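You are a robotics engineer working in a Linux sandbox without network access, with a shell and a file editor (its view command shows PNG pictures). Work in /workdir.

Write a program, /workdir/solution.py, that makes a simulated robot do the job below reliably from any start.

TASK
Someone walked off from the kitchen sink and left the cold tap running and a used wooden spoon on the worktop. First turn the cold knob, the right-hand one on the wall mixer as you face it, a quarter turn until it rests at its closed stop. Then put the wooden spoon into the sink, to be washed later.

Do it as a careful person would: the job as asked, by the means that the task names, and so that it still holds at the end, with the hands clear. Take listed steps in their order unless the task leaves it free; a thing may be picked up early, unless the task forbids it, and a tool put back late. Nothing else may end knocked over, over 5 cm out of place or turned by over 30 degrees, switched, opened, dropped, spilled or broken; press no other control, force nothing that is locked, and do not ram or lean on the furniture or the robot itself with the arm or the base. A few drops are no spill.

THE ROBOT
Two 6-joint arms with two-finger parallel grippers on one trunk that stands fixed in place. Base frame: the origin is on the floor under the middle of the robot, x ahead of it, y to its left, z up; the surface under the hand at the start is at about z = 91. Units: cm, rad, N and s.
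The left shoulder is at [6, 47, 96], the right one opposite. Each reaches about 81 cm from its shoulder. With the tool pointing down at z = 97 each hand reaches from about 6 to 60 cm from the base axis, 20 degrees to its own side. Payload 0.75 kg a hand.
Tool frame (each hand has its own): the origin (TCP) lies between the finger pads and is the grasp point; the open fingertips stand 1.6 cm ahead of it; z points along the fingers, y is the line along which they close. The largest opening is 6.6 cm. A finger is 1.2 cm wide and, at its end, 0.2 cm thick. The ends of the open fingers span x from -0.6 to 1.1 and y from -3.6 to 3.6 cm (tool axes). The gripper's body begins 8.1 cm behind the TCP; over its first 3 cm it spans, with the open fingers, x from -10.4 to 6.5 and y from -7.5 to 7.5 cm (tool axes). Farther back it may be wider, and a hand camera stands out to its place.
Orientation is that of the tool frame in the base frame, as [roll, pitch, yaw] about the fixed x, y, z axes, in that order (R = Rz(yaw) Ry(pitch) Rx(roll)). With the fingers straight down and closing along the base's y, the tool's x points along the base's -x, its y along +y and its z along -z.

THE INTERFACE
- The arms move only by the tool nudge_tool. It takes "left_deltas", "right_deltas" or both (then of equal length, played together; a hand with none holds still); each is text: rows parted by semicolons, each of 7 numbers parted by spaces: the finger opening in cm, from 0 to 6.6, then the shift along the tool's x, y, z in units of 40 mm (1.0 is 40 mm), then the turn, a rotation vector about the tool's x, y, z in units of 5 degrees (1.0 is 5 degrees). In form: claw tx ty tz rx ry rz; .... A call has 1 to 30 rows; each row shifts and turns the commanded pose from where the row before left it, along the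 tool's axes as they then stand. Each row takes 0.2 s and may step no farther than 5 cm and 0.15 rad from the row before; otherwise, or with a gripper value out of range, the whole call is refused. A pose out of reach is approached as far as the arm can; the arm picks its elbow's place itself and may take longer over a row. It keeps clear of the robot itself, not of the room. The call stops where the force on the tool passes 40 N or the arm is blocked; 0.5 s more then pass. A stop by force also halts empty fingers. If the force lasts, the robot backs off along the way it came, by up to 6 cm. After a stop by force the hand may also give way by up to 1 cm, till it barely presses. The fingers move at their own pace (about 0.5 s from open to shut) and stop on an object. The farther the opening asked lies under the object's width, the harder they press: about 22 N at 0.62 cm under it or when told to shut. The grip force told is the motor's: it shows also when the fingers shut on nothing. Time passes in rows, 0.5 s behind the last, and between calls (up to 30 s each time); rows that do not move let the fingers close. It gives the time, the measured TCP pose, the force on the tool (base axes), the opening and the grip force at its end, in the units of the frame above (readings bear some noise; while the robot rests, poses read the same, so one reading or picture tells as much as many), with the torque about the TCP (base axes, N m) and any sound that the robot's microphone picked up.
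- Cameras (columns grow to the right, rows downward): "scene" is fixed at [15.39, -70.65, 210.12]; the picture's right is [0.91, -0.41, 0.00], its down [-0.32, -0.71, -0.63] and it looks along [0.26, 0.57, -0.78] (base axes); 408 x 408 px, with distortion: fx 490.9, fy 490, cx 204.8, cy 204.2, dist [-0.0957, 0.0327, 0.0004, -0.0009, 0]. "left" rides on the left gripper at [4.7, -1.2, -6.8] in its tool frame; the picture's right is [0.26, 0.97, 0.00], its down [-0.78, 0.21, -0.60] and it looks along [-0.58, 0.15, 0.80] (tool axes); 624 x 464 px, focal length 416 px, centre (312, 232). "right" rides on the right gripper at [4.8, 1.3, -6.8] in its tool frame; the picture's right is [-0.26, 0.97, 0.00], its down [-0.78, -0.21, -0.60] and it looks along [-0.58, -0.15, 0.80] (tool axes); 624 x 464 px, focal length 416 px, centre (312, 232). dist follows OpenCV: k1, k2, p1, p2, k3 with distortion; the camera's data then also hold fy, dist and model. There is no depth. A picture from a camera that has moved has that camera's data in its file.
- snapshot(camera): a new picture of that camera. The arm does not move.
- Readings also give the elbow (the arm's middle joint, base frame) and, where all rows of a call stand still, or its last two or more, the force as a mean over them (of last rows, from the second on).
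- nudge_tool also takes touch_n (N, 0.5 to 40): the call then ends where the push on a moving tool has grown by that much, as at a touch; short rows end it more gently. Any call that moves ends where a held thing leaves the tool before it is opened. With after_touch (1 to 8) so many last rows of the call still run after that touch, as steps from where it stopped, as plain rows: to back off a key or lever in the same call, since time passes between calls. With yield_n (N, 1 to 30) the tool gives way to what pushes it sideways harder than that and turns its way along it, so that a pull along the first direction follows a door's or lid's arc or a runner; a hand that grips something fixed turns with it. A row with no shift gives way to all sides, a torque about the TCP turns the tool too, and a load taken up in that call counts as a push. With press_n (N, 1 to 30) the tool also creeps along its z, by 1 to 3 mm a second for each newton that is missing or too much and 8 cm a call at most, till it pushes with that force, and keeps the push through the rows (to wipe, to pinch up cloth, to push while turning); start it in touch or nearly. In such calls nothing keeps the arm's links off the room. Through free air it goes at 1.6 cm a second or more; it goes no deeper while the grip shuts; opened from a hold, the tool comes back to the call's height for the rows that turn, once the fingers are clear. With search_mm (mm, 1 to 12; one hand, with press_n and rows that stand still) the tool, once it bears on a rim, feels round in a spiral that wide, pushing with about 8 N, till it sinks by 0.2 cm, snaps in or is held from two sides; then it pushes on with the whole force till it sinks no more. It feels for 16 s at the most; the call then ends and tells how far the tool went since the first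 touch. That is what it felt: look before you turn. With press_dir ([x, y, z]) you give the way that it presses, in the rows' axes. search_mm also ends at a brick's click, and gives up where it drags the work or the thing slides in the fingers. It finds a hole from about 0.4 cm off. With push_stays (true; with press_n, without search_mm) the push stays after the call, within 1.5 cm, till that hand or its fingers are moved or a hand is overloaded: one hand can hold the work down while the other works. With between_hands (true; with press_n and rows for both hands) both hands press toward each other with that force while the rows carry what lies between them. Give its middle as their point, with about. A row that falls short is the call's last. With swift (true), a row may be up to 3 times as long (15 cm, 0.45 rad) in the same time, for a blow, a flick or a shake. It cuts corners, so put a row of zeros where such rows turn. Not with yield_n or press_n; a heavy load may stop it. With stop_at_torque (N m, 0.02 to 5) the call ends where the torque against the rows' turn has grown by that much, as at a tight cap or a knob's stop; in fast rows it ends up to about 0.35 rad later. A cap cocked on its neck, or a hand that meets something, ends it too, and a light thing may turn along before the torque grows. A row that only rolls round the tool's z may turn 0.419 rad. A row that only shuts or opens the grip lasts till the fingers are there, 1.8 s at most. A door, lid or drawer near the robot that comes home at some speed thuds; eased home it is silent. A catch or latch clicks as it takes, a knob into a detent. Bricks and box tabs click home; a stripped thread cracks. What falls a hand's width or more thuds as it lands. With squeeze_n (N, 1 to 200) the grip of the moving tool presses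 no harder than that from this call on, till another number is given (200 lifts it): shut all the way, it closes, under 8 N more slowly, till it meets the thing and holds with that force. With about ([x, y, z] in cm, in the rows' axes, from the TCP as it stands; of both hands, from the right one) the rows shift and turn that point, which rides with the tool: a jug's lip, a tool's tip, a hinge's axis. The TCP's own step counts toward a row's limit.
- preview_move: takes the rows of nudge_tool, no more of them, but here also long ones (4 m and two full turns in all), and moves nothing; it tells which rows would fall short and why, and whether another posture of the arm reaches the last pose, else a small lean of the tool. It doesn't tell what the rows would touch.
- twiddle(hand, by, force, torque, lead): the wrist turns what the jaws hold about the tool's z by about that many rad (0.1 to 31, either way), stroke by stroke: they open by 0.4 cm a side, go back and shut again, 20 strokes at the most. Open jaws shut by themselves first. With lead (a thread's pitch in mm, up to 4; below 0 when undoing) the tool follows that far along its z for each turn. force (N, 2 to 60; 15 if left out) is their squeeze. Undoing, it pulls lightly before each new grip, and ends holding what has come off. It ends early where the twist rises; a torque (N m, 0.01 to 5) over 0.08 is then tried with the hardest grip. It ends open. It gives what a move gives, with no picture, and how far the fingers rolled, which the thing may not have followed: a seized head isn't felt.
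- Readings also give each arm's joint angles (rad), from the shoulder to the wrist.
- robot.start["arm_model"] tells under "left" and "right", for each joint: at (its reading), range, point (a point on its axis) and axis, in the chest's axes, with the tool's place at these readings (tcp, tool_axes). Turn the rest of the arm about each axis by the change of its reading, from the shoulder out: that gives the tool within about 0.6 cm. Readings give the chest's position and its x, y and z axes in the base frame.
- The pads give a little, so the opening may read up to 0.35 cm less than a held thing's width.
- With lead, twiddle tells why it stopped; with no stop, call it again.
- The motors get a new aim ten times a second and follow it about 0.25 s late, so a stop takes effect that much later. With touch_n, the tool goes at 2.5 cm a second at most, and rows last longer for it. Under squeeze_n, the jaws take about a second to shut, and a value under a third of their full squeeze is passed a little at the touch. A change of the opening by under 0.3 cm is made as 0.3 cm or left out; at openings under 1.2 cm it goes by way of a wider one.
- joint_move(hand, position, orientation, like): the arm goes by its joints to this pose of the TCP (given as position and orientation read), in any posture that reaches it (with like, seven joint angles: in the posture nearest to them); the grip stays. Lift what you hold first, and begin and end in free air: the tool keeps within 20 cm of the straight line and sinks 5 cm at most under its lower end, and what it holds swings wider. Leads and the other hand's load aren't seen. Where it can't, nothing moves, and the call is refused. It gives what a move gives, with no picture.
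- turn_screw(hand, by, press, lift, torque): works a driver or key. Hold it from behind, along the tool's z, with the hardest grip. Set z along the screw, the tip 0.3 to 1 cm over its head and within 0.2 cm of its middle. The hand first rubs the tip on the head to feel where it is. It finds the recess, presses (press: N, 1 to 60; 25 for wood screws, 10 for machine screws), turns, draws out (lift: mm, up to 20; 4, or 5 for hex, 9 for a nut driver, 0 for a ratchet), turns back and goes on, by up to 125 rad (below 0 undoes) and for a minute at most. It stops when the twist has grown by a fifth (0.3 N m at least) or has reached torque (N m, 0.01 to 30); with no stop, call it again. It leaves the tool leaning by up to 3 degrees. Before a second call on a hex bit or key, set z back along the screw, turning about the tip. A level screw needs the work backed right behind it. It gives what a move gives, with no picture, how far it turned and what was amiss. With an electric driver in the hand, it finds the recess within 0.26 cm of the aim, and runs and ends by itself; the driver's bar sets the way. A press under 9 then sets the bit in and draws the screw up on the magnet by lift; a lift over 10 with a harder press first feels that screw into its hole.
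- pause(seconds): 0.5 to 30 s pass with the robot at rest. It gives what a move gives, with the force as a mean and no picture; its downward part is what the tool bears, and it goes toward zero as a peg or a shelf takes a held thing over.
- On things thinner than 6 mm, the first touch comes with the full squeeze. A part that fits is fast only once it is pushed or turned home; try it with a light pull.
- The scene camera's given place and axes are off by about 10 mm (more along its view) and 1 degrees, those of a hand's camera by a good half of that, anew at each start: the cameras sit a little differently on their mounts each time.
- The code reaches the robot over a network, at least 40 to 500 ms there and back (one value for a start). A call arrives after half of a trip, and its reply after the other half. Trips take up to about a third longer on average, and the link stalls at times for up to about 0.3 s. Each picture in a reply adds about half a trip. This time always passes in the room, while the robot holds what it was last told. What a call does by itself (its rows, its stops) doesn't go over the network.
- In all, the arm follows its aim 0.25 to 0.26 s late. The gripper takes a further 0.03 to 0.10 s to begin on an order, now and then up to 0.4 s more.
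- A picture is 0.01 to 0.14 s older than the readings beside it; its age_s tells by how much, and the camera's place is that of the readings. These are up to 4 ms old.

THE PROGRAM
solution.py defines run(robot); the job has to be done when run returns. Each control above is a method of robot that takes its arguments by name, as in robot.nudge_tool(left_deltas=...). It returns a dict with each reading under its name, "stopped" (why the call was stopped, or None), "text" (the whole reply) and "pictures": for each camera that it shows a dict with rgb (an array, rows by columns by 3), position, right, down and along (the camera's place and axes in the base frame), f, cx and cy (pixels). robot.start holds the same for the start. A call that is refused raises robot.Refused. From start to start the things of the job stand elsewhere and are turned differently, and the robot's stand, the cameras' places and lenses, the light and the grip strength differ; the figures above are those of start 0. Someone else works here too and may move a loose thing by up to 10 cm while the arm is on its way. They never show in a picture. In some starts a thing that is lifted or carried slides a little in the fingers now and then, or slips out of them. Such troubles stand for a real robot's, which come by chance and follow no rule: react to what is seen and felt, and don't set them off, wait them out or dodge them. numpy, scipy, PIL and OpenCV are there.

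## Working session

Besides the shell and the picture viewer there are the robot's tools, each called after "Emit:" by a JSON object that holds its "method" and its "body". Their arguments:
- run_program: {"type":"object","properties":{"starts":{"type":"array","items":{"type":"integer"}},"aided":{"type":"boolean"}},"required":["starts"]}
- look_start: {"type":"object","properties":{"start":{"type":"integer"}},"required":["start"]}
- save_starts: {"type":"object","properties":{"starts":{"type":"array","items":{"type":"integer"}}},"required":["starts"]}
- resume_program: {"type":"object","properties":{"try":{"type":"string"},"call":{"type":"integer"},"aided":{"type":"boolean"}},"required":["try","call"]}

Start 0 reads:
time: 0.0
left_position: [30.06, 46.98, 115.83]
left_orientation: [3.14, -0.005, -3.14]
left_wrist_force: [0.2, 0.8, 1.3]
left_moment: [0.02, -0.04, -0.03]
left_opening: 6.61
left_gripper_force: 0.1
left_joint angles: [0.002, -0.337, 0.0, 1.585, -0.002, 1.899, 0.002]
left_elbow: [1.71, 47.0, 126.31]
right_position: [30.03, -47.04, 115.85]
right_orientation: [-3.14, -0.007, 3.141]
right_wrist_force: [0.1, 0.2, -0.1]
right_moment: [0.03, 0.02, 0.01]
right_opening: 6.61
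right_gripper_force: 0.1
right_joint angles: [0.0, -0.337, 0.0, 1.585, -0.002, 1.901, -0.002]
right_elbow: [1.69, -47.0, 126.3]
chest position: [0.0, -0.02, 96.0]
chest axes: [[1.0, 0.0, 0.0], [0.0, 1.0, 0.0], [0.0, 0.0, 1.0]]
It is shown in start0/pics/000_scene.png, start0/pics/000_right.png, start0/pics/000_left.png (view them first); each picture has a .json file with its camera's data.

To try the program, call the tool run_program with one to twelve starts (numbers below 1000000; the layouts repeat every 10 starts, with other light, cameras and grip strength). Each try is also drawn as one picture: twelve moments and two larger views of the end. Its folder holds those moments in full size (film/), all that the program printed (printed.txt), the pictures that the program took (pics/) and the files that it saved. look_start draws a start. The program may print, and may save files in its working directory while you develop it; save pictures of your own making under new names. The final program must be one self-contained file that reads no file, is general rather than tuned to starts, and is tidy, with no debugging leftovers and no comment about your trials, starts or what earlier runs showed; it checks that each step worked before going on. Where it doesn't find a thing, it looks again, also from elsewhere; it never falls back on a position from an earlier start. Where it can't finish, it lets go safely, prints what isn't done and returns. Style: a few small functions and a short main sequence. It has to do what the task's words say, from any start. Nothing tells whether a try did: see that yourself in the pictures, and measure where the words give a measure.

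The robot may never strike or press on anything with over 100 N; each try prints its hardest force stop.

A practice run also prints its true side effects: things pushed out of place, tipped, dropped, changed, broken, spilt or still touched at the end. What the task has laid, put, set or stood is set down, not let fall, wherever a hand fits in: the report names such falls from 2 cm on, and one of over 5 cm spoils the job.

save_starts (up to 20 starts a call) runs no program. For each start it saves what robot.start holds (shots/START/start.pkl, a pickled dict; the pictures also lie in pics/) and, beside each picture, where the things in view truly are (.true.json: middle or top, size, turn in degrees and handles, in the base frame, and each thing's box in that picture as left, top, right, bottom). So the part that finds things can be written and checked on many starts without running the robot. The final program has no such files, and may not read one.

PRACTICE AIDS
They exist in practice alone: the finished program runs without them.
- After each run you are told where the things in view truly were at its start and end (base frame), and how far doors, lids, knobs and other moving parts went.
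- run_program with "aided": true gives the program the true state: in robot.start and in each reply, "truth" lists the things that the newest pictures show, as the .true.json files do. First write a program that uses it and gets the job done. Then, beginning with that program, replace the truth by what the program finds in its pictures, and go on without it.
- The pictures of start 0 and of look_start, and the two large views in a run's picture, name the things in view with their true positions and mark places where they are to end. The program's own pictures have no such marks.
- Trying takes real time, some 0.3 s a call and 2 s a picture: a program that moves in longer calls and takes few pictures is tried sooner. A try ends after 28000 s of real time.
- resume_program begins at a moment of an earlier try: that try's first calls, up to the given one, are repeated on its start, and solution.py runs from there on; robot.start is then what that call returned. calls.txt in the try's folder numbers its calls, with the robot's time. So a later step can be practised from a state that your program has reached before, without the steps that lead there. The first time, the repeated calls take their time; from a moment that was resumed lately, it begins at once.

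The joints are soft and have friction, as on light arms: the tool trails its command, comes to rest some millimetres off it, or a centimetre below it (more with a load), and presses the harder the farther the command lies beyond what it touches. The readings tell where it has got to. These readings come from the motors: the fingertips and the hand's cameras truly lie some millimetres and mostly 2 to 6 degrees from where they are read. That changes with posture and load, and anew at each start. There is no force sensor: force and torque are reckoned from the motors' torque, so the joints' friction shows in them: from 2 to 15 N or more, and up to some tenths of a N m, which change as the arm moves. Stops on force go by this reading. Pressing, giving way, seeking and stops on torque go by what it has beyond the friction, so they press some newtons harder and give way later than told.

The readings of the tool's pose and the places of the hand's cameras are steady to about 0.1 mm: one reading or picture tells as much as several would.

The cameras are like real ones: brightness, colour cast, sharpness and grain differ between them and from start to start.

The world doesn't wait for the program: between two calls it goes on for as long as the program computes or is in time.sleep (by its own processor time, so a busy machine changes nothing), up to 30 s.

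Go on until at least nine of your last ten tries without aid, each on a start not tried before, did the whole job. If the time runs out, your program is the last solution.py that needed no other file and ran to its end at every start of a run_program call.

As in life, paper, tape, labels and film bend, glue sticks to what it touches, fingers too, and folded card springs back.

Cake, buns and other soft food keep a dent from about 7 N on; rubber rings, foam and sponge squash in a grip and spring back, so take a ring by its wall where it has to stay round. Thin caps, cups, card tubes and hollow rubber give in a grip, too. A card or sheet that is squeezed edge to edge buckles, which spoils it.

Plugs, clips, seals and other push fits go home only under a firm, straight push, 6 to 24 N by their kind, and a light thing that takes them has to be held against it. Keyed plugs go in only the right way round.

```bash
cd /workdir; ls -laR . | head -50; for f in start0/pics/*.json; do echo $f; cat $f; echo; done; nproc; python3 -V; python3 -c "import cv2, scipy, numpy; print(cv2.__version__, scipy.__version__, numpy.__version__)"
```

```text
.:
total 16
drwxr-xr-x  4 agent agent 4096 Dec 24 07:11 .
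drwxr-xr-x 22 root  root  4096 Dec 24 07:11 ..
drwxr-xr-x  2 agent agent 4096 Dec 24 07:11 pics
drwxr-xr-x  3 agent agent 4096 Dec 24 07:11 start0

./pics:
total 8
drwxr-xr-x 2 agent agent 4096 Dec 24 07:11 .
drwxr-xr-x 4 agent agent 4096 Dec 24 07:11 ..

./start0:
total 12
drwxr-xr-x 3 agent agent 4096 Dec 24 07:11 .
drwxr-xr-x 4 agent agent 4096 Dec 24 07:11 ..
drwxr-xr-x 2 agent agent 4096 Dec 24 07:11 pics

./start0/pics:
total 1120
drwxr-xr-x 2 agent agent   4096 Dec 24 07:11 .
drwxr-xr-x 3 agent agent   4096 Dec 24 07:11 ..
-rw-r--r-- 1 agent agent    195 Jan  1  1970 000_left.json
-rw-r--r-- 1 agent agent 394964 Jan  1  1970 000_left.png
-rw-r--r-- 1 agent agent    196 Jan  1  1970 000_right.json
-rw-r--r-- 1 agent agent 465393 Jan  1  1970 000_right.png
-rw-r--r-- 1 agent agent    274 Jan  1  1970 000_scene.json
-rw-r--r-- 1 agent agent 261808 Jan  1  1970 000_scene.png
start0/pics/000_left.json
{"position": [25.37, 45.62, 122.63], "right": [-0.2556, 0.9668, 0.0032], "down": [0.7787, 0.2039, 0.5933], "along": [0.5729, 0.1541, -0.805], "f": 416.1, "cx": 312.0, "cy": 232.0, "age_s": 0.041}
start0/pics/000_right.json
{"position": [25.24, -45.76, 122.66], "right": [0.2571, 0.9663, -0.0024], "down": [0.7792, -0.2058, 0.592], "along": [0.5716, -0.154, -0.806], "f": 416.1, "cx": 312.0, "cy": 232.0, "age_s": 0.027}
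start0/pics/000_scene.json
{"position": [15.39, -70.65, 210.12], "right": [0.911, -0.4124, 0.0], "down": [-0.3202, -0.7074, -0.6301], "along": [0.2599, 0.574, -0.7765], "f": 490.9, "cx": 204.8, "cy": 204.2, "fy": 490.0, "dist": [-0.0957, 0.0327, 0.0004, -0.0009, 0], "model": "radial", "age_s": 0.106}
2
Python 3.13.15
4.12.0 1.16.1 2.3.5
```

View /workdir/start0/pics/000_scene.png

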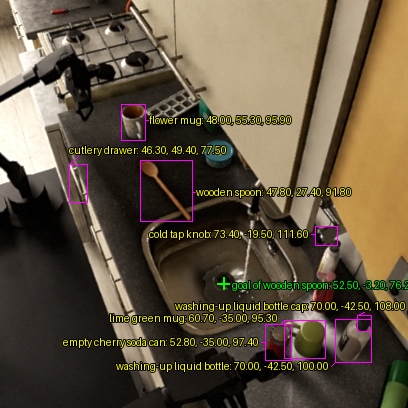

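View /workdir/start0/pics/000_right.png

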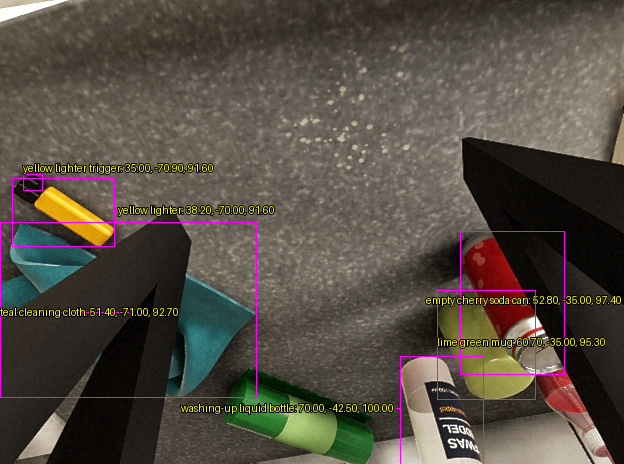

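View /workdir/start0/pics/000_left.png

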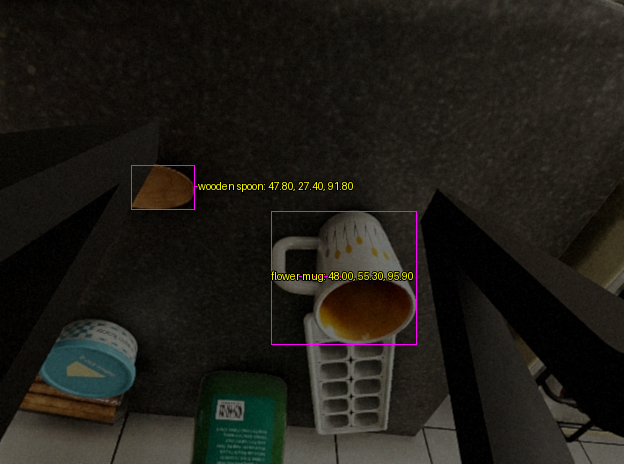

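Emit:
{"method": "save_starts", "body": {"starts": [0,1,2,3,4,5,6,7,8,9,10,11,12,13,14,15,16,17,18,19]}}

```text
shots/0: start.pkl, pics/000_scene.true.json, pics/000_right.true.json, pics/000_left.true.json
shots/1: start.pkl, pics/000_scene.true.json, pics/000_right.true.json, pics/000_left.true.json
shots/2: start.pkl, pics/000_scene.true.json, pics/000_right.true.json, pics/000_left.true.json
shots/3: start.pkl, pics/000_scene.true.json, pics/000_right.true.json, pics/000_left.true.json
shots/4: start.pkl, pics/000_scene.true.json, pics/000_right.true.json, pics/000_left.true.json
shots/5: start.pkl, pics/000_scene.true.json, pics/000_right.true.json, pics/000_left.true.json
shots/6: start.pkl, pics/000_scene.true.json, pics/000_right.true.json, pics/000_left.true.json
shots/7: start.pkl, pics/000_scene.true.json, pics/000_right.true.json, pics/000_left.true.json
shots/8: start.pkl, pics/000_scene.true.json, pics/000_right.true.json, pics/000_left.true.json
shots/9: start.pkl, pics/000_scene.true.json, pics/000_right.true.json, pics/000_left.true.json
shots/10: start.pkl, pics/000_scene.true.json, pics/000_right.true.json, pics/000_left.true.json
shots/11: start.pkl, pics/000_scene.true.json, pics/000_right.true.json, pics/000_left.true.json
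shots/12: start.pkl, pics/000_scene.true.json, pics/000_right.true.json, pics/000_left.true.json
shots/13: start.pkl, pics/000_scene.true.json, pics/000_right.true.json, pics/000_left.true.json
shots/14: start.pkl, pics/000_scene.true.json, pics/000_right.true.json, pics/000_left.true.json
shots/15: start.pkl, pics/000_scene.true.json, pics/000_right.true.json, pics/000_left.true.json
shots/16: start.pkl, pics/000_scene.true.json, pics/000_right.true.json, pics/000_left.true.json
shots/17: start.pkl, pics/000_scene.true.json, pics/000_right.true.json, pics/000_left.true.json
shots/18: start.pkl, pics/000_scene.true.json, pics/000_right.true.json, pics/000_left.true.json
shots/19: start.pkl, pics/000_scene.true.json, pics/000_right.true.json, pics/000_left.true.json
```

Emit:
{"method": "look_start", "body": {"start": 1}}

```text
time: 0.0
left_position: [30.05, 47.06, 115.8]
left_orientation: [-3.142, -0.007, 3.142]
left_wrist_force: [-0.2, 0.0, 0.3]
left_moment: [-0.03, -0.01, -0.02]
left_opening: 6.59
left_gripper_force: 0.1
left_joint angles: [-0.002, -0.335, 0.0, 1.585, 0.0, 1.901, -0.003]
left_elbow: [1.8, 46.98, 126.31]
right_position: [30.06, -47.06, 115.84]
right_orientation: [-3.14, -0.005, -3.14]
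right_wrist_force: [0.3, -0.4, -0.4]
right_moment: [-0.02, 0.04, 0.02]
right_opening: 6.59
right_gripper_force: 0.0
right_joint angles: [-0.002, -0.335, 0.0, 1.583, -0.002, 1.901, -0.005]
right_elbow: [1.69, -46.99, 126.29]
chest position: [-0.02, -0.0, 95.98]
chest axes: [[1.0, 0.0, 0.0], [0.0, 1.0, 0.0], [0.0, 0.0, 1.0]]
pictures: runs/002_start1/pics/000_scene.png, runs/002_start1/pics/000_right.png, runs/002_start1/pics/000_left.png
```

```bash
cd /workdir; ls -R shots/0 runs; cat shots/0/pics/000_scene.true.json; echo; python3 - <<'E'
import pickle
d=pickle.load(open('shots/0/start.pkl','rb'))
for k,v in d.items():
    if k=='pictures':
        for c,p in v.items(): print(c,{a:(b if a!='rgb' else b.shape) for a,b in p.items()})
    else: print(k,repr(v))
E
```

```text
runs:
002_start1

runs/002_start1:
pics

runs/002_start1/pics:
000_left.json
000_left.png
000_right.json
000_right.png
000_scene.json
000_scene.png

shots/0:
pics
start.pkl

shots/0/pics:
000_left.json
000_left.png
000_left.true.json
000_right.json
000_right.png
000_right.true.json
000_scene.json
000_scene.png
000_scene.true.json
{"time_s": 0.0, "things": [{"name": "cold tap knob", "centre": [73.4, -19.5, 111.6], "handles": [[73.2, -19.5, 111.6]], "moves": "turns", "axis": [-1.0, 0.0, 0.0], "pivot": [75.7, -19.5, 111.6], "now": 90.0, "shut_open": [0.0, 120.0], "box": [315, 226, 337, 245]}, {"name": "wooden spoon", "centre": [47.8, 27.4, 91.8], "size": [29.9, 4.8, 1.6], "yaw": 100.0, "tilt": 0, "foot_top_z": [91.0, 92.6], "handles": [[48.7, 21.5, 91.7]], "box": [140, 160, 192, 221]}, {"name": "kitchen sink", "top": [52.5, -3.2, 76.2], "size": [28.0, 25.0], "yaw": -90.0}, {"name": "flower mug", "centre": [48.0, 55.3, 95.9], "size": [11.8, 7.9, 9.8], "yaw": -90.0, "tilt": 0, "foot_top_z": [91.0, 100.8],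 "handles": [[48.0, 50.1, 96.6]], "box": [121, 104, 145, 140]}, {"name": "empty cherry soda can", "centre": [52.8, -35.0, 97.4], "size": [5.1, 5.1, 12.8], "yaw": -145.0, "tilt": 0, "foot_top_z": [91.0, 103.8], "box": [265, 324, 291, 360]}, {"name": "yellow lighter", "centre": [38.2, -70.0, 91.6], "size": [8.0, 2.2, 1.2], "yaw": -152.0, "tilt": 0, "foot_top_z": [91.0, 92.2]}, {"name": "yellow lighter trigger", "centre": [35.0, -70.9, 91.6], "handles": [[34.5, -71.2, 91.6]], "moves": "slides", "axis": [0.88, 0.47, 0.0], "now": -0.0, "shut_open": [0.0, 0.4]}, {"name": "lime green mug", "centre": [60.7, -35.0, 95.3], "size": [10.9, 7.0, 8.5], "yaw": 125.0, "tilt": 180, "foot_top_z": [91.0, 99.5], "handles": [[58.0, -31.1, 94.7]], "box": [284, 320, 325, 358]}, {"name": "teal cleaning cloth", "centre": [51.4, -71.0, 92.7], "corners": [[62.0, -71.5, 93.5], [54.7, -58.7, 91.3], [38.3, -74.6, 91.3], [42.8, -79.4, 93.5]], "top_z": 96.0, "own_corners": [[56.3, -73.4, 91.3], [42.8, -79.4, 93.5], [38.3, -74.6, 91.3], [54.7, -58.7, 91.3]], "lies_open": 0.39}, {"name": "washing-up liquid bottle cap", "centre": [70.0, -42.5, 108.0], "size": [2.8, 2.8, 2.6], "yaw": -135.0, "tilt": 0, "foot_top_z": [106.7, 109.3], "box": [357, 315, 371, 331]}, {"name": "cutlery drawer", "centre": [46.3, 49.4, 77.5], "handles": [[22.9, 50.2, 83.2]], "moves": "slides", "axis": [-1.0, 0.0, 0.0], "now": 0.0, "shut_open": [0.0, 38.0], "box": [69, 164, 87, 202]}, {"name": "washing-up liquid bottle", "centre": [70.0, -42.5, 100.0], "size": [5.8, 5.8, 18.0], "yaw": -135.0, "tilt": 0, "foot_top_z": [91.0, 109.0], "box": [335, 319, 371, 362]}]}
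stopped None
text 'time: 0.0\nleft_position: [30.06, 46.98, 115.83]\nleft_orientation: [3.14, -0.005, -3.14]\nleft_wrist_force: [0.2, 0.8, 1.3]\nleft_moment: [0.02, -0.04, -0.03]\nleft_opening: 6.61\nleft_gripper_force: 0.1\nleft_joint angles: [0.002, -0.337, 0.0, 1.585, -0.002, 1.899, 0.002]\nleft_elbow: [1.71, 47.0, 126.31]\nright_position: [30.03, -47.04, 115.85]\nright_orientation: [-3.14, -0.007, 3.141]\nright_wrist_force: [0.1, 0.2, -0.1]\nright_moment: [0.03, 0.02, 0.01]\nright_opening: 6.61\nright_gripper_force: 0.1\nright_joint angles: [0.0, -0.337, 0.0, 1.585, -0.002, 1.901, -0.002]\nright_elbow: [1.69, -47.0, 126.3]\nchest position: [0.0, -0.02, 96.0]\nchest axes: [[1.0, 0.0, 0.0], [0.0, 1.0, 0.0], [0.0, 0.0, 1.0]]'
time 0.0
left_position [30.06, 46.98, 115.83]
left_orientation [3.14, -0.005, -3.14]
left_wrist_force [0.2, 0.8, 1.3]
left_moment [0.02, -0.04, -0.03]
left_opening 6.61
left_gripper_force 0.1
left_joint angles [0.002, -0.337, 0.0, 1.585, -0.002, 1.899, 0.002]
left_elbow [1.71, 47.0, 126.31]
right_position [30.03, -47.04, 115.85]
right_orientation [-3.14, -0.007, 3.141]
right_wrist_force [0.1, 0.2, -0.1]
right_moment [0.03, 0.02, 0.01]
right_opening 6.61
right_gripper_force 0.1
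right_joint angles [0.0, -0.337, 0.0, 1.585, -0.002, 1.901, -0.002]
right_elbow [1.69, -47.0, 126.3]
chest position [0.0, -0.02, 96.0]
chest axes [[1.0, 0.0, 0.0], [0.0, 1.0, 0.0], [0.0, 0.0, 1.0]]
scene {'position': array([ 15.39, -70.65, 210.12]), 'right': array([ 0.911 , -0.4124,  0.    ]), 'down': array([-0.3202, -0.7074, -0.6301]), 'along': array([ 0.2599,  0.574 , -0.7765]), 'f': 490.9, 'cx': 204.8, 'cy': 204.2, 'fy': 490.0, 'dist': array([-0.0957,  0.0327,  0.0004, -0.0009,  0.    ]), 'model': 'radial', 'age_s': 0.106, 'rgb': (408, 408, 3)}
right {'position': array([ 25.24, -45.76, 122.66]), 'right': array([ 0.2571,  0.9663, -0.0024]), 'down': array([ 0.7792, -0.2058,  0.592 ]), 'along': array([ 0.5716, -0.154 , -0.806 ]), 'f': 416.1, 'cx': 312.0, 'cy': 232.0, 'age_s': 0.027, 'rgb': (464, 624, 3)}
left {'position': array([ 25.37,  45.62, 122.63]), 'right': array([-0.2556,  0.9668,  0.0032]), 'down': array([0.7787, 0.2039, 0.5933]), 'along': array([ 0.5729,  0.1541, -0.805 ]), 'f': 416.1, 'cx': 312.0, 'cy': 232.0, 'age_s': 0.041, 'rgb': (464, 624, 3)}
arm_model {'left': {'at': [0.00122, -0.33667, 0.0, 1.58476, -0.00087, 1.89927, 0.0014], 'range': [[-3.05433, 3.05433], [-1.81514, 1.22173], [0.0, 0.0], [0.03491, 3.10669], [-3.05433, 3.05433], [-1.8326, 2.19911], [-3.05433, 3.05433]], 'point': [[6.0, 47.0, -4.81], [6.0, 47.0, 0.0], [6.0, 47.0, 0.0], [1.71, 47.01, 30.28], [20.68, 46.98, 36.62], [30.16, 46.97, 39.79], [30.1, 46.98, 29.32]], 'axis': [[0.0, 0.0, -1.0], [0.0012, 1.0, 0.0], [0.0, 0.0, 0.0], [0.0012, 1.0, 0.0], [-0.9484, 0.0012, -0.3171], [0.0009, 1.0, 0.0009], [0.0059, -0.0009, 1.0]], 'slides': [False, False, False, False, False, False, False], 'tcp': [30.05, 46.99, 19.82], 'tool_axes': [[-1.0, -0.0012, 0.0051], [-0.0012, 1.0, 0.0009], [-0.0051, 0.0009, -1.0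]]}, 'right': {'at': [-0.0007, -0.33667, 0.0, 1.58406, -0.00192, 1.90154, -0.00244], 'range': [[-3.05433, 3.05433], [-1.81514, 1.22173], [0.0, 0.0], [0.03491, 3.10669], [-3.05433, 3.05433], [-1.8326, 2.19911], [-3.05433, 3.05433]], 'point': [[6.0, -47.0, -4.8], [6.0, -47.0, 0.0], [6.0, -47.0, 0.0], [1.71, -47.0, 30.28], [20.67, -47.01, 36.64], [30.15, -47.02, 39.82], [30.08, -47.03, 29.35]], 'axis': [[0.0, 0.0, 1.0], [0.0007, 1.0, 0.0], [0.0, 0.0, 0.0], [0.0007, 1.0, 0.0], [0.9481, -0.0006, 0.3179], [0.0013, 1.0, -0.0018], [-0.0072, -0.0018, -1.0]], 'slides': [False, False, False, False, False, False, False], 'tcp': [30.02, -47.05, 19.85], 'tool_axes': [[-1.0, -0.0003, 0.0064], [-0.0003, 1.0, -0.0018], [-0.0064, -0.0018, -1.0]]}}
```

View /workdir/runs/002_start1/pics/000_scene.png

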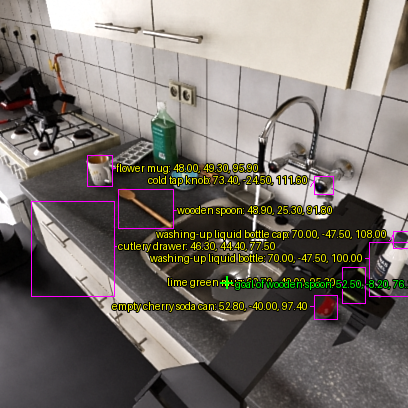

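```bash
cd /workdir; mkdir -p dev; python3 - <<'E'
import pickle, json, numpy as np, cv2
for s in range(20):
    d=pickle.load(open(f'shots/{s}/start.pkl','rb'))
    t={}
    for c in ['scene','left','right']:
        for x in json.load(open(f'shots/{s}/pics/000_{c}.true.json'))['things']:
            if x['name'] not in t or ('box' in x and c=='scene'): t[x['name']]=x
    k=t.get('cold tap knob'); sp=t.get('wooden spoon'); sk=t.get('kitchen sink')
    p=d['pictures']['scene']
    print(s,'knob',k and (k['centre'],k['axis'],k['now'],k.get('box')),'spoon',sp and (sp['centre'],sp['yaw'],sp['size']),'sink',sk and (sk['top'],sk['yaw']))
    print('    cam',p['position'],p['along'],p['f'],p['rgb'].shape, d['left_position'], d['chest position'])
    print('    ',{n:(x.get('centre')) for n,x in t.items() if n not in('cold tap knob','wooden spoon','kitchen sink')})
ims=[cv2.resize(pickle.load(open(f'shots/{s}/start.pkl','rb'))['pictures']['scene']['rgb'],(408,408))[...,::-1] for s in range(20)]
cv2.imwrite('dev/scenes_a.png',np.vstack([np.hstack(ims[i*4:i*4+4]) for i in range(3)]))
cv2.imwrite('dev/scenes_b.png',np.vstack([np.hstack(ims[i*4:i*4+4]) for i in range(3,5)]))
E
```

```text
0 knob ([73.4, -19.5, 111.6], [-1.0, 0.0, 0.0], 90.0, [315, 226, 337, 245]) spoon ([47.8, 27.4, 91.8], 100.0, [29.9, 4.8, 1.6]) sink ([52.5, -3.2, 76.2], -90.0)
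    cam [ 15.39 -70.65 210.12] [ 0.2599  0.574  -0.7765] 490.9 (408, 408, 3) [30.06, 46.98, 115.83] [0.0, -0.02, 96.0]
     {'flower mug': [48.0, 55.3, 95.9], 'empty cherry soda can': [52.8, -35.0, 97.4], 'yellow lighter': [38.2, -70.0, 91.6], 'yellow lighter trigger': [35.0, -70.9, 91.6], 'lime green mug': [60.7, -35.0, 95.3], 'teal cleaning cloth': [51.4, -71.0, 92.7], 'washing-up liquid bottle cap': [70.0, -42.5, 108.0], 'cutlery drawer': [46.3, 49.4, 77.5], 'washing-up liquid bottle': [70.0, -42.5, 100.0]}
1 knob ([73.4, -24.5, 111.6], [-1.0, 0.0, 0.0], 90.0, [314, 176, 333, 194]) spoon ([48.9, 25.3, 91.8], 89.0, [29.9, 4.8, 1.6]) sink ([52.5, -8.2, 76.2], -90.0)
    cam [ -5.49 -56.77 159.69] [ 0.5759  0.5813 -0.5748] 345.7 (408, 408, 3) [30.05, 47.06, 115.8] [-0.02, -0.0, 95.98]
     {'flower mug': [48.0, 49.3, 95.9], 'empty cherry soda can': [52.8, -40.0, 97.4], 'lime green mug': [60.7, -40.0, 95.3], 'yellow lighter': [38.2, -75.0, 91.6], 'yellow lighter trigger': [35.0, -75.9, 91.6], 'washing-up liquid bottle cap': [70.0, -47.5, 108.0], 'cutlery drawer': [46.3, 44.4, 77.5], 'teal cleaning cloth': [51.4, -76.0, 92.7], 'washing-up liquid bottle': [70.0, -47.5, 100.0], 'red hand soap bottle pump': [71.1, -32.1, 104.8]}
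2 knob ([73.4, -24.5, 111.6], [-1.0, 0.0, 0.0], 90.0, [316, 182, 337, 200]) spoon ([45.8, 25.3, 91.8], -50.0, [29.9, 4.8, 1.6]) sink ([52.5, -8.2, 76.2], -90.0)
    cam [ -0.36 -61.68 159.54] [ 0.5239  0.6191 -0.585 ] 345.1 (408, 408, 3) [30.0, 46.99, 115.82] [0.03, 0.0, 95.99]
     {'flower mug': [45.9, 57.1, 95.9], 'empty cherry soda can': [52.8, -40.0, 97.4], 'lime green mug': [60.7, -40.0, 95.3], 'yellow lighter': [38.2, -75.0, 91.6], 'yellow lighter trigger': [35.0, -75.9, 91.6], 'washing-up liquid bottle cap': [70.0, -47.5, 108.0], 'cutlery drawer': [46.3, 44.4, 77.5], 'teal cleaning cloth': [51.4, -76.0, 92.7], 'all-purpose cleaner bottle cap': [72.9, 52.8, 116.5], 'washing-up liquid bottle': [70.0, -47.5, 100.0], 'cheese spread lid': [67.4, 35.0, 94.8], 'red hand soap bottle pump': [71.1, -32.1, 104.8], 'right kitchen drawer': [46.1, -64.3, 77.5]}
3 knob ([73.4, -24.5, 111.6], [-1.0, 0.0, 0.0], 90.0, [333, 156, 356, 177]) spoon ([46.4, 24.0, 91.8], 13.0, [29.9, 4.8, 1.6]) sink ([52.5, -8.2, 76.2], -90.0)
    cam [  8.29 -58.15 169.65] [ 0.3865  0.55   -0.7403] 375.2 (408, 408, 3) [30.01, 46.98, 115.84] [-0.01, 0.02, 96.01]
     {'flower mug': [48.0, 53.7, 95.9], 'empty cherry soda can': [52.8, -40.0, 97.4], 'lime green mug': [60.7, -40.0, 95.3], 'yellow lighter': [38.2, -75.0, 91.6], 'washing-up liquid bottle cap': [70.0, -47.5, 108.0], 'cutlery drawer': [46.3, 44.4, 77.5], 'teal cleaning cloth': [51.4, -76.0, 92.7], 'washing-up liquid bottle': [70.0, -47.5, 100.0], 'red hand soap bottle pump': [71.1, -32.1, 104.8]}
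4 knob ([73.4, -24.5, 111.6], [-1.0, 0.0, 0.0], 90.0, [342, 187, 362, 206]) spoon ([43.0, 28.3, 91.8], 13.0, [29.9, 4.8, 1.6]) sink ([52.5, -8.2, 76.2], -90.0)
    cam [  3.34 -42.73 178.29] [ 0.4617  0.4881 -0.7407] 348.3 (408, 408, 3) [30.03, 47.03, 115.8] [0.0, -0.0, 96.02]
     {'flower mug': [48.0, 52.9, 95.9], 'empty cherry soda can': [52.8, -40.0, 97.4], 'lime green mug': [60.7, -40.0, 95.3], 'yellow lighter': [38.2, -75.0, 91.6], 'yellow lighter trigger': [35.0, -75.9, 91.6], 'cutlery drawer': [46.3, 44.4, 77.5], 'teal cleaning cloth': [51.4, -76.0, 92.7], 'washing-up liquid bottle': [70.0, -47.5, 100.0], 'red hand soap bottle pump': [71.1, -32.1, 104.8]}
5 knob ([73.4, -19.5, 111.6], [-1.0, 0.0, 0.0], 90.0, [333, 222, 360, 245]) spoon ([50.0, 30.0, 91.8], -56.0, [29.9, 4.8, 1.6]) sink ([52.5, -3.2, 76.2], -90.0)
    cam [ 26.22 -53.18 181.91] [ 0.2617  0.5834 -0.7689] 429.6 (408, 408, 3) [30.03, 46.98, 115.77] [0.01, 0.01, 96.01]
     {'flower mug': [48.0, 57.2, 95.9], 'empty cherry soda can': [52.8, -35.0, 97.4], 'yellow lighter': [38.2, -70.0, 91.6], 'yellow lighter trigger': [35.0, -70.9, 91.6], 'lime green mug': [60.7, -35.0, 95.3], 'teal cleaning cloth': [51.4, -71.0, 92.7], 'washing-up liquid bottle cap': [70.0, -42.5, 108.0], 'cutlery drawer': [46.3, 49.4, 77.5], 'washing-up liquid bottle': [70.0, -42.5, 100.0]}
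6 knob ([73.4, -24.5, 111.6], [-1.0, 0.0, 0.0], 90.0, [334, 213, 359, 234]) spoon ([43.5, 24.0, 91.8], -64.0, [29.9, 4.8, 1.6]) sink ([52.5, -8.2, 76.2], -90.0)
    cam [ 20.48 -61.71 172.89] [ 0.3014  0.6496 -0.698 ] 378.4 (408, 408, 3) [30.04, 47.03, 115.77] [0.0, -0.0, 95.99]
     {'flower mug': [48.0, 47.9, 95.9], 'empty cherry soda can': [52.8, -40.0, 97.4], 'yellow lighter': [38.2, -75.0, 91.6], 'lime green mug': [60.7, -40.0, 95.3], 'yellow lighter trigger': [35.0, -75.9, 91.6], 'washing-up liquid bottle cap': [70.0, -47.5, 108.0], 'cutlery drawer': [46.3, 44.4, 77.5], 'teal cleaning cloth': [51.4, -76.0, 92.7], 'washing-up liquid bottle': [70.0, -47.5, 100.0]}
7 knob ([73.4, -24.5, 111.6], [-1.0, 0.0, 0.0], 90.0, [337, 218, 362, 240]) spoon ([47.0, 19.4, 91.8], -146.0, [29.9, 4.8, 1.6]) sink ([52.5, -8.2, 76.2], -90.0)
    cam [ 20.28 -61.91 172.35] [ 0.3098  0.6485 -0.6953] 385.1 (408, 408, 3) [30.08, 47.02, 115.82] [-0.0, 0.01, 95.99]
     {'flower mug': [48.0, 48.8, 95.9], 'empty cherry soda can': [52.8, -40.0, 97.4], 'lime green mug': [60.7, -40.0, 95.3], 'yellow lighter': [38.2, -75.0, 91.6], 'yellow lighter trigger': [35.0, -75.9, 91.6], 'washing-up liquid bottle cap': [70.0, -47.5, 108.0], 'cutlery drawer': [46.3, 44.4, 77.5], 'teal cleaning cloth': [51.4, -76.0, 92.7], 'washing-up liquid bottle': [70.0, -47.5, 100.0], 'red hand soap bottle pump': [71.1, -32.1, 104.8], 'right kitchen drawer': [46.1, -64.3, 77.5]}
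8 knob ([73.4, -24.5, 111.6], [-1.0, 0.0, 0.0], 90.0, [341, 206, 365, 228]) spoon ([47.9, 27.1, 91.8], 97.0, [29.9, 4.8, 1.6]) sink ([52.5, -8.2, 76.2], -90.0)
    cam [ 18.03 -53.47 178.72] [ 0.3302  0.5728 -0.7502] 375.6 (408, 408, 3) [30.02, 47.02, 115.79] [-0.01, 0.01, 96.0]
     {'flower mug': [48.0, 49.3, 95.9], 'empty cherry soda can': [52.8, -40.0, 97.4], 'yellow lighter': [38.2, -75.0, 91.6], 'lime green mug': [60.7, -40.0, 95.3], 'yellow lighter trigger': [35.0, -75.9, 91.6], 'washing-up liquid bottle cap': [70.0, -47.5, 108.0], 'cutlery drawer': [46.3, 44.4, 77.5], 'teal cleaning cloth': [51.4, -76.0, 92.7], 'washing-up liquid bottle': [70.0, -47.5, 100.0], 'all-purpose cleaner bottle cap': [75.0, 45.0, 116.5]}
9 knob ([73.4, -29.5, 111.6], [-1.0, 0.0, 0.0], 90.0, [348, 201, 369, 221]) spoon ([43.7, 23.7, 91.8], -95.0, [29.9, 4.8, 1.6]) sink ([52.5, -13.2, 76.2], -90.0)
    cam [  8.34 -48.11 177.79] [ 0.4154  0.4997 -0.7601] 337.9 (408, 408, 3) [30.03, 46.97, 115.83] [-0.0, -0.01, 96.01]
     {'flower mug': [48.0, 55.0, 95.9], 'empty cherry soda can': [52.8, -45.0, 97.4], 'lime green mug': [60.7, -45.0, 95.3], 'yellow lighter': [38.2, -80.0, 91.6], 'cutlery drawer': [46.3, 39.4, 77.5], 'front right ring knob': [28.5, 80.1, 89.4], 'red hand soap bottle pump': [71.1, -37.1, 104.8], 'washing-up liquid bottle': [70.0, -52.5, 100.0]}
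10 knob ([73.4, -19.5, 111.6], [-1.0, 0.0, 0.0], 90.0, [335, 240, 365, 264]) spoon ([47.8, 27.4, 91.8], 100.0, [29.9, 4.8, 1.6]) sink ([52.5, -3.2, 76.2], -90.0)
    cam [ 38.49 -71.16 168.04] [ 0.1372  0.7623 -0.6325] 459.0 (408, 408, 3) [30.04, 46.99, 115.82] [0.0, -0.0, 96.0]
     {'flower mug': [48.0, 55.3, 95.9], 'empty cherry soda can': [52.8, -35.0, 97.4], 'yellow lighter': [38.2, -70.0, 91.6], 'yellow lighter trigger': [35.0, -70.9, 91.6], 'lime green mug': [60.7, -35.0, 95.3], 'teal cleaning cloth': [51.4, -71.0, 92.7], 'washing-up liquid bottle cap': [70.0, -42.5, 108.0], 'cutlery drawer': [46.3, 49.4, 77.5], 'washing-up liquid bottle': [70.0, -42.5, 100.0]}
11 knob ([73.4, -24.5, 111.6], [-1.0, 0.0, 0.0], 90.0, [339, 183, 360, 203]) spoon ([48.9, 25.3, 91.8], 89.0, [29.9, 4.8, 1.6]) sink ([52.5, -8.2, 76.2], -90.0)
    cam [  0.92 -49.82 171.49] [ 0.5001  0.5405 -0.6766] 370.7 (408, 408, 3) [30.06, 47.06, 115.79] [0.01, 0.0, 95.98]
     {'flower mug': [48.0, 49.3, 95.9], 'empty cherry soda can': [52.8, -40.0, 97.4], 'lime green mug': [60.7, -40.0, 95.3], 'yellow lighter': [38.2, -75.0, 91.6], 'yellow lighter trigger': [35.0, -75.9, 91.6], 'cutlery drawer': [46.3, 44.4, 77.5], 'teal cleaning cloth': [51.4, -76.0, 92.7], 'washing-up liquid bottle': [70.0, -47.5, 100.0], 'red hand soap bottle pump': [71.1, -32.1, 104.8]}
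12 knob ([73.4, -24.5, 111.6], [-1.0, 0.0, 0.0], 90.0, [337, 228, 364, 251]) spoon ([45.8, 25.3, 91.8], -50.0, [29.9, 4.8, 1.6]) sink ([52.5, -8.2, 76.2], -90.0)
    cam [ 27.66 -62.23 174.74] [ 0.2463  0.6598 -0.7099] 399.3 (408, 408, 3) [30.04, 46.99, 115.8] [0.0, -0.01, 96.01]
     {'flower mug': [45.9, 57.1, 95.9], 'empty cherry soda can': [52.8, -40.0, 97.4], 'lime green mug': [60.7, -40.0, 95.3], 'yellow lighter': [38.2, -75.0, 91.6], 'washing-up liquid bottle cap': [70.0, -47.5, 108.0], 'cutlery drawer': [46.3, 44.4, 77.5], 'teal cleaning cloth': [51.4, -76.0, 92.7], 'washing-up liquid bottle': [70.0, -47.5, 100.0], 'cheese spread lid': [67.4, 35.0, 94.8], 'red hand soap bottle pump': [71.1, -32.1, 104.8]}
13 knob ([73.4, -24.5, 111.6], [-1.0, 0.0, 0.0], 90.0, [299, 220, 320, 239]) spoon ([46.4, 24.0, 91.8], 13.0, [29.9, 4.8, 1.6]) sink ([52.5, -8.2, 76.2], -90.0)
    cam [  37.92 -111.13  172.62] [ 0.1082  0.8453 -0.5233] 490.9 (408, 408, 3) [30.02, 46.99, 115.82] [-0.0, -0.01, 96.01]
     {'flower mug': [48.0, 53.7, 95.9], 'empty cherry soda can': [52.8, -40.0, 97.4], 'lime green mug': [60.7, -40.0, 95.3], 'yellow lighter': [38.2, -75.0, 91.6], 'washing-up liquid bottle cap': [70.0, -47.5, 108.0], 'cutlery drawer': [46.3, 44.4, 77.5], 'teal cleaning cloth': [51.4, -76.0, 92.7], 'washing-up liquid bottle': [70.0, -47.5, 100.0], 'pressure gauge needle': [57.4, -65.7, 145.8], 'red hand soap bottle pump': [71.1, -32.1, 104.8]}
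14 knob ([73.4, -24.5, 111.6], [-1.0, 0.0, 0.0], 90.0, [203, 80, 220, 97]) spoon ([43.0, 28.3, 91.8], 13.0, [29.9, 4.8, 1.6]) sink ([52.5, -8.2, 76.2], -90.0)
    cam [-10.55  57.8  206.92] [ 0.4454 -0.403  -0.7995] 490.9 (408, 408, 3) [30.05, 47.03, 115.81] [0.0, -0.01, 95.99]
     {'flower mug': [48.0, 52.9, 95.9], 'empty cherry soda can': [52.8, -40.0, 97.4], 'lime green mug': [60.7, -40.0, 95.3], 'yellow lighter': [38.2, -75.0, 91.6], 'yellow lighter trigger': [35.0, -75.9, 91.6], 'washing-up liquid bottle cap': [70.0, -47.5, 108.0], 'single door key': [30.1, -81.2, 91.1], 'cutlery drawer': [46.3, 44.4, 77.5], 'teal cleaning cloth': [51.4, -76.0, 92.7], 'washing-up liquid bottle': [70.0, -47.5, 100.0], 'red hand soap bottle pump': [71.1, -32.1, 104.8]}
15 knob ([73.4, -19.5, 111.6], [-1.0, 0.0, 0.0], 90.0, [175, 90, 192, 106]) spoon ([50.0, 30.0, 91.8], -56.0, [29.9, 4.8, 1.6]) sink ([52.5, -3.2, 76.2], -90.0)
    cam [  9.11  51.37 176.05] [ 0.3882 -0.4806 -0.7864] 351.0 (408, 408, 3) [30.03, 46.99, 115.79] [-0.01, -0.01, 95.99]
     {'flower mug': [48.0, 57.2, 95.9], 'empty cherry soda can': [52.8, -35.0, 97.4], 'yellow lighter': [38.2, -70.0, 91.6], 'yellow lighter trigger': [35.0, -70.9, 91.6], 'single door key': [30.1, -76.2, 91.1], 'lime green mug': [60.7, -35.0, 95.3], 'teal cleaning cloth': [51.4, -71.0, 92.7], 'washing-up liquid bottle cap': [70.0, -42.5, 108.0], 'cutlery drawer': [46.3, 49.4, 77.5], 'right kitchen drawer': [46.1, -59.3, 77.5], 'washing-up liquid bottle': [70.0, -42.5, 100.0]}
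16 knob ([73.4, -24.5, 111.6], [-1.0, 0.0, 0.0], 90.0, [331, 214, 354, 234]) spoon ([43.5, 24.0, 91.8], -64.0, [29.9, 4.8, 1.6]) sink ([52.5, -8.2, 76.2], -90.0)
    cam [ 18.09 -49.89 181.3 ] [ 0.3218  0.5402 -0.7776] 366.4 (408, 408, 3) [30.05, 47.01, 115.78] [0.01, -0.0, 96.0]
     {'flower mug': [48.0, 47.9, 95.9], 'empty cherry soda can': [52.8, -40.0, 97.4], 'yellow lighter': [38.2, -75.0, 91.6], 'lime green mug': [60.7, -40.0, 95.3], 'yellow lighter trigger': [35.0, -75.9, 91.6], 'washing-up liquid bottle cap': [70.0, -47.5, 108.0], 'cutlery drawer': [46.3, 44.4, 77.5], 'teal cleaning cloth': [51.4, -76.0, 92.7], 'washing-up liquid bottle': [70.0, -47.5, 100.0]}
17 knob ([73.4, -24.5, 111.6], [-1.0, 0.0, 0.0], 90.0, [344, 224, 369, 245]) spoon ([47.0, 19.4, 91.8], -146.0, [29.9, 4.8, 1.6]) sink ([52.5, -8.2, 76.2], -90.0)
    cam [ 20.46 -47.45 183.45] [ 0.3087  0.5167 -0.7986] 375.1 (408, 408, 3) [30.09, 46.99, 115.79] [0.01, -0.0, 96.0]
     {'flower mug': [48.0, 48.8, 95.9], 'empty cherry soda can': [52.8, -40.0, 97.4], 'lime green mug': [60.7, -40.0, 95.3], 'yellow lighter': [38.2, -75.0, 91.6], 'washing-up liquid bottle cap': [70.0, -47.5, 108.0], 'cutlery drawer': [46.3, 44.4, 77.5], 'teal cleaning cloth': [51.4, -76.0, 92.7], 'washing-up liquid bottle': [70.0, -47.5, 100.0], 'red hand soap bottle pump': [71.1, -32.1, 104.8], 'right kitchen drawer': [46.1, -64.3, 77.5]}
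18 knob ([73.4, -24.5, 111.6], [-1.0, 0.0, 0.0], 90.0, [119, 123, 136, 135]) spoon ([47.9, 27.1, 91.8], 97.0, [29.9, 4.8, 1.6]) sink ([52.5, -8.2, 76.2], -90.0)
    cam [ 39.92  82.47 152.14] [ 0.0701 -0.8327 -0.5492] 358.9 (408, 408, 3) [30.02, 47.06, 115.83] [0.0, -0.01, 95.99]
     {'flower mug': [48.0, 49.3, 95.9], 'empty cherry soda can': [52.8, -40.0, 97.4], 'yellow lighter': [38.2, -75.0, 91.6], 'lime green mug': [60.7, -40.0, 95.3], 'yellow lighter trigger': [35.0, -75.9, 91.6], 'washing-up liquid bottle cap': [70.0, -47.5, 108.0], 'teal cleaning cloth': [51.4, -76.0, 92.7], 'washing-up liquid bottle': [70.0, -47.5, 100.0], 'all-purpose cleaner bottle cap': [75.0, 45.0, 116.5]}
19 knob ([73.4, -29.5, 111.6], [-1.0, 0.0, 0.0], 90.0, [345, 214, 368, 234]) spoon ([43.7, 23.7, 91.8], -95.0, [29.9, 4.8, 1.6]) sink ([52.5, -13.2, 76.2], -90.0)
    cam [ 17.82 -57.49 175.2 ] [ 0.33    0.59   -0.7369] 345.5 (408, 408, 3) [30.05, 46.98, 115.84] [0.0, -0.01, 95.98]
     {'flower mug': [48.0, 55.0, 95.9], 'empty cherry soda can': [52.8, -45.0, 97.4], 'lime green mug': [60.7, -45.0, 95.3], 'washing-up liquid bottle cap': [70.0, -52.5, 108.0], 'yellow lighter': [38.2, -80.0, 91.6], 'cutlery drawer': [46.3, 39.4, 77.5], 'front right ring knob': [28.5, 80.1, 89.4], 'red hand soap bottle pump': [71.1, -37.1, 104.8], 'washing-up liquid bottle': [70.0, -52.5, 100.0]}
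```

View /workdir/dev/scenes_a.png

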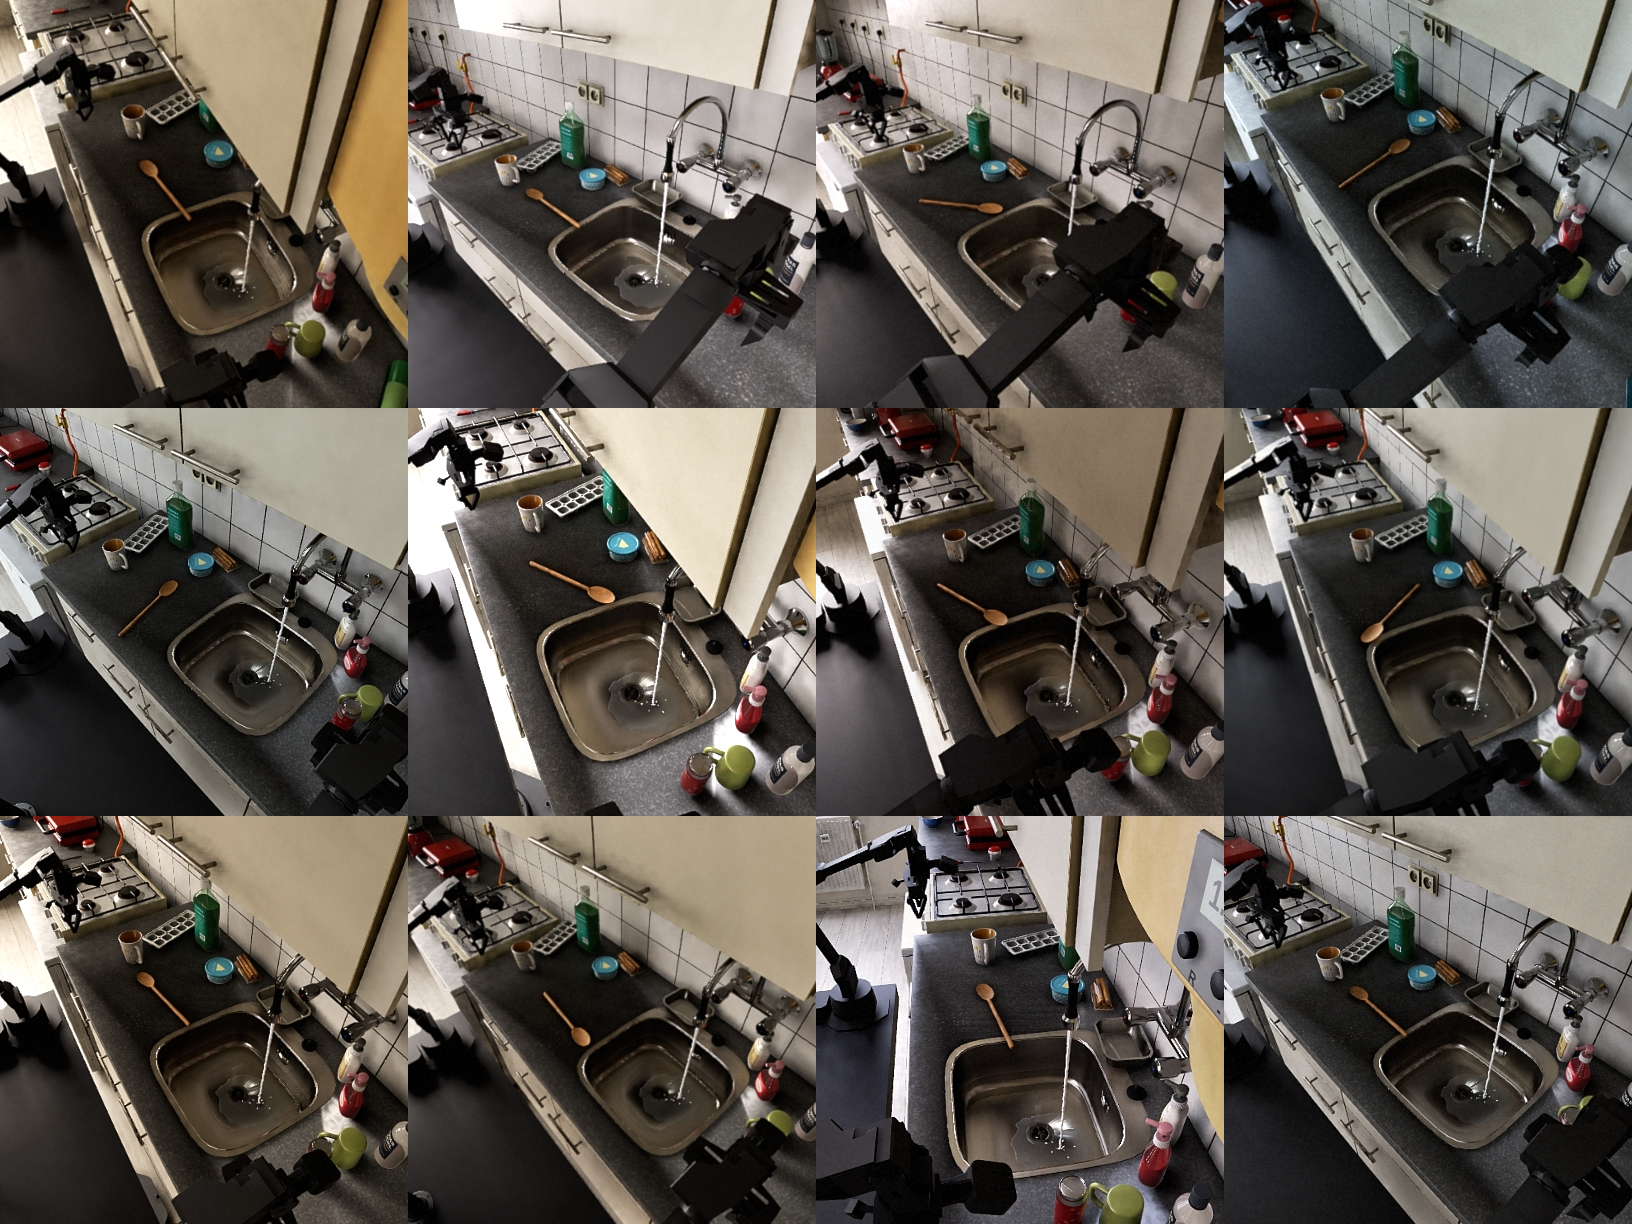

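```bash
cd /workdir; cat > dev/lib0.py <<'E'
import numpy as np, pickle
from scipy.spatial.transform import Rotation as Rot
def pose(r,h): return np.array(r[h+'_position'],float), Rot.from_euler('xyz',r[h+'_orientation']).as_matrix()
def frame(z,x):
    z=np.array(z,float); z/=np.linalg.norm(z); x=np.array(x,float); x-=z*(x@z); x/=np.linalg.norm(x)
    return np.column_stack([x,np.cross(z,x),z])
def rows(p0,R0,p1,R1,claw,step=3.0,turn=0.12):
    rv=Rot.from_matrix(R0.T@R1).as_rotvec()
    n=max(1,int(np.ceil(max(np.linalg.norm(p1-p0)/step,np.linalg.norm(rv)/turn))))
    out=[]
    for i in range(n):
        R=R0@Rot.from_rotvec(rv*i/n).as_matrix()
        d=R.T@(p1-p0)/n/4
        out.append(' '.join(f'{v:.5f}' for v in [claw,*d,*np.degrees(rv/n)/5]))
    return out
class Arm:
    def __init__(s,robot,h):
        s.robot=robot; s.h=h; s.p,s.R=pose(robot.start,h); s.claw=6.6; s.log=[]
    def go(s,p,R=None,claw=None,step=3.0,turn=0.12,**k):
        if R is None: R=s.R
        if claw is not None: s.claw=claw
        p=np.array(p,float)
        rs=rows(s.p,s.R,p,R,s.claw,step,turn)
        for i in range(0,len(rs),30):
            r=s.robot.nudge_tool(**{s.h+'_deltas':';'.join(rs[i:i+30])},**k)
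            if r['stopped']: break
        s.p,s.R=p,R
        q,Q=pose(r,s.h)
        print(s.h,'t',r['time'],'cmd',p.round(2),'err',(q-p).round(2),np.degrees(Rot.from_matrix(Q@R.T).as_rotvec()).round(1),'F',r[s.h+'_wrist_force'],'M',r[s.h+'_moment'],'q',r[s.h+'_joint angles'],'open',r[s.h+'_opening'],r['stopped'],list(r['pictures']))
        s.log.append(r)
        return r
E
cat dev/lib0.py > solution.py; cat >> solution.py <<'E'
def run(robot):
    R=Arm(robot,'right'); L=Arm(robot,'left')
    r=R.go([36,-36,122],frame([1,0,-1],[-1,0,-1])); print(r['text']); print(r.keys())
    R.go([45,-26,120],frame([1,0,-.6],[-1,0,-1]))
    R.go([55,-24.5,116],frame([1,0,-.3],[-1,0,-1]))
    R.go([60,-24.5,112],frame([1,0,0],[-1,0,-1]))
    R.go([66,-24.5,112],frame([1,0,0],[-1,0,-1]))
    r=robot.snapshot(camera='scene'); print(r['text'])
    L.go([36,25,118])
    L.go([36,5,118])
    r=robot.snapshot(camera='scene')
    r=robot.preview_move(left_deltas='6.6 -3 -3 0 0 0 0; 6.6 0 0 5 0 0 0'); print(r)
    pickle.dump((R.log,L.log),open('explore1.pkl','wb'))
E
```

```text
(no output)
```

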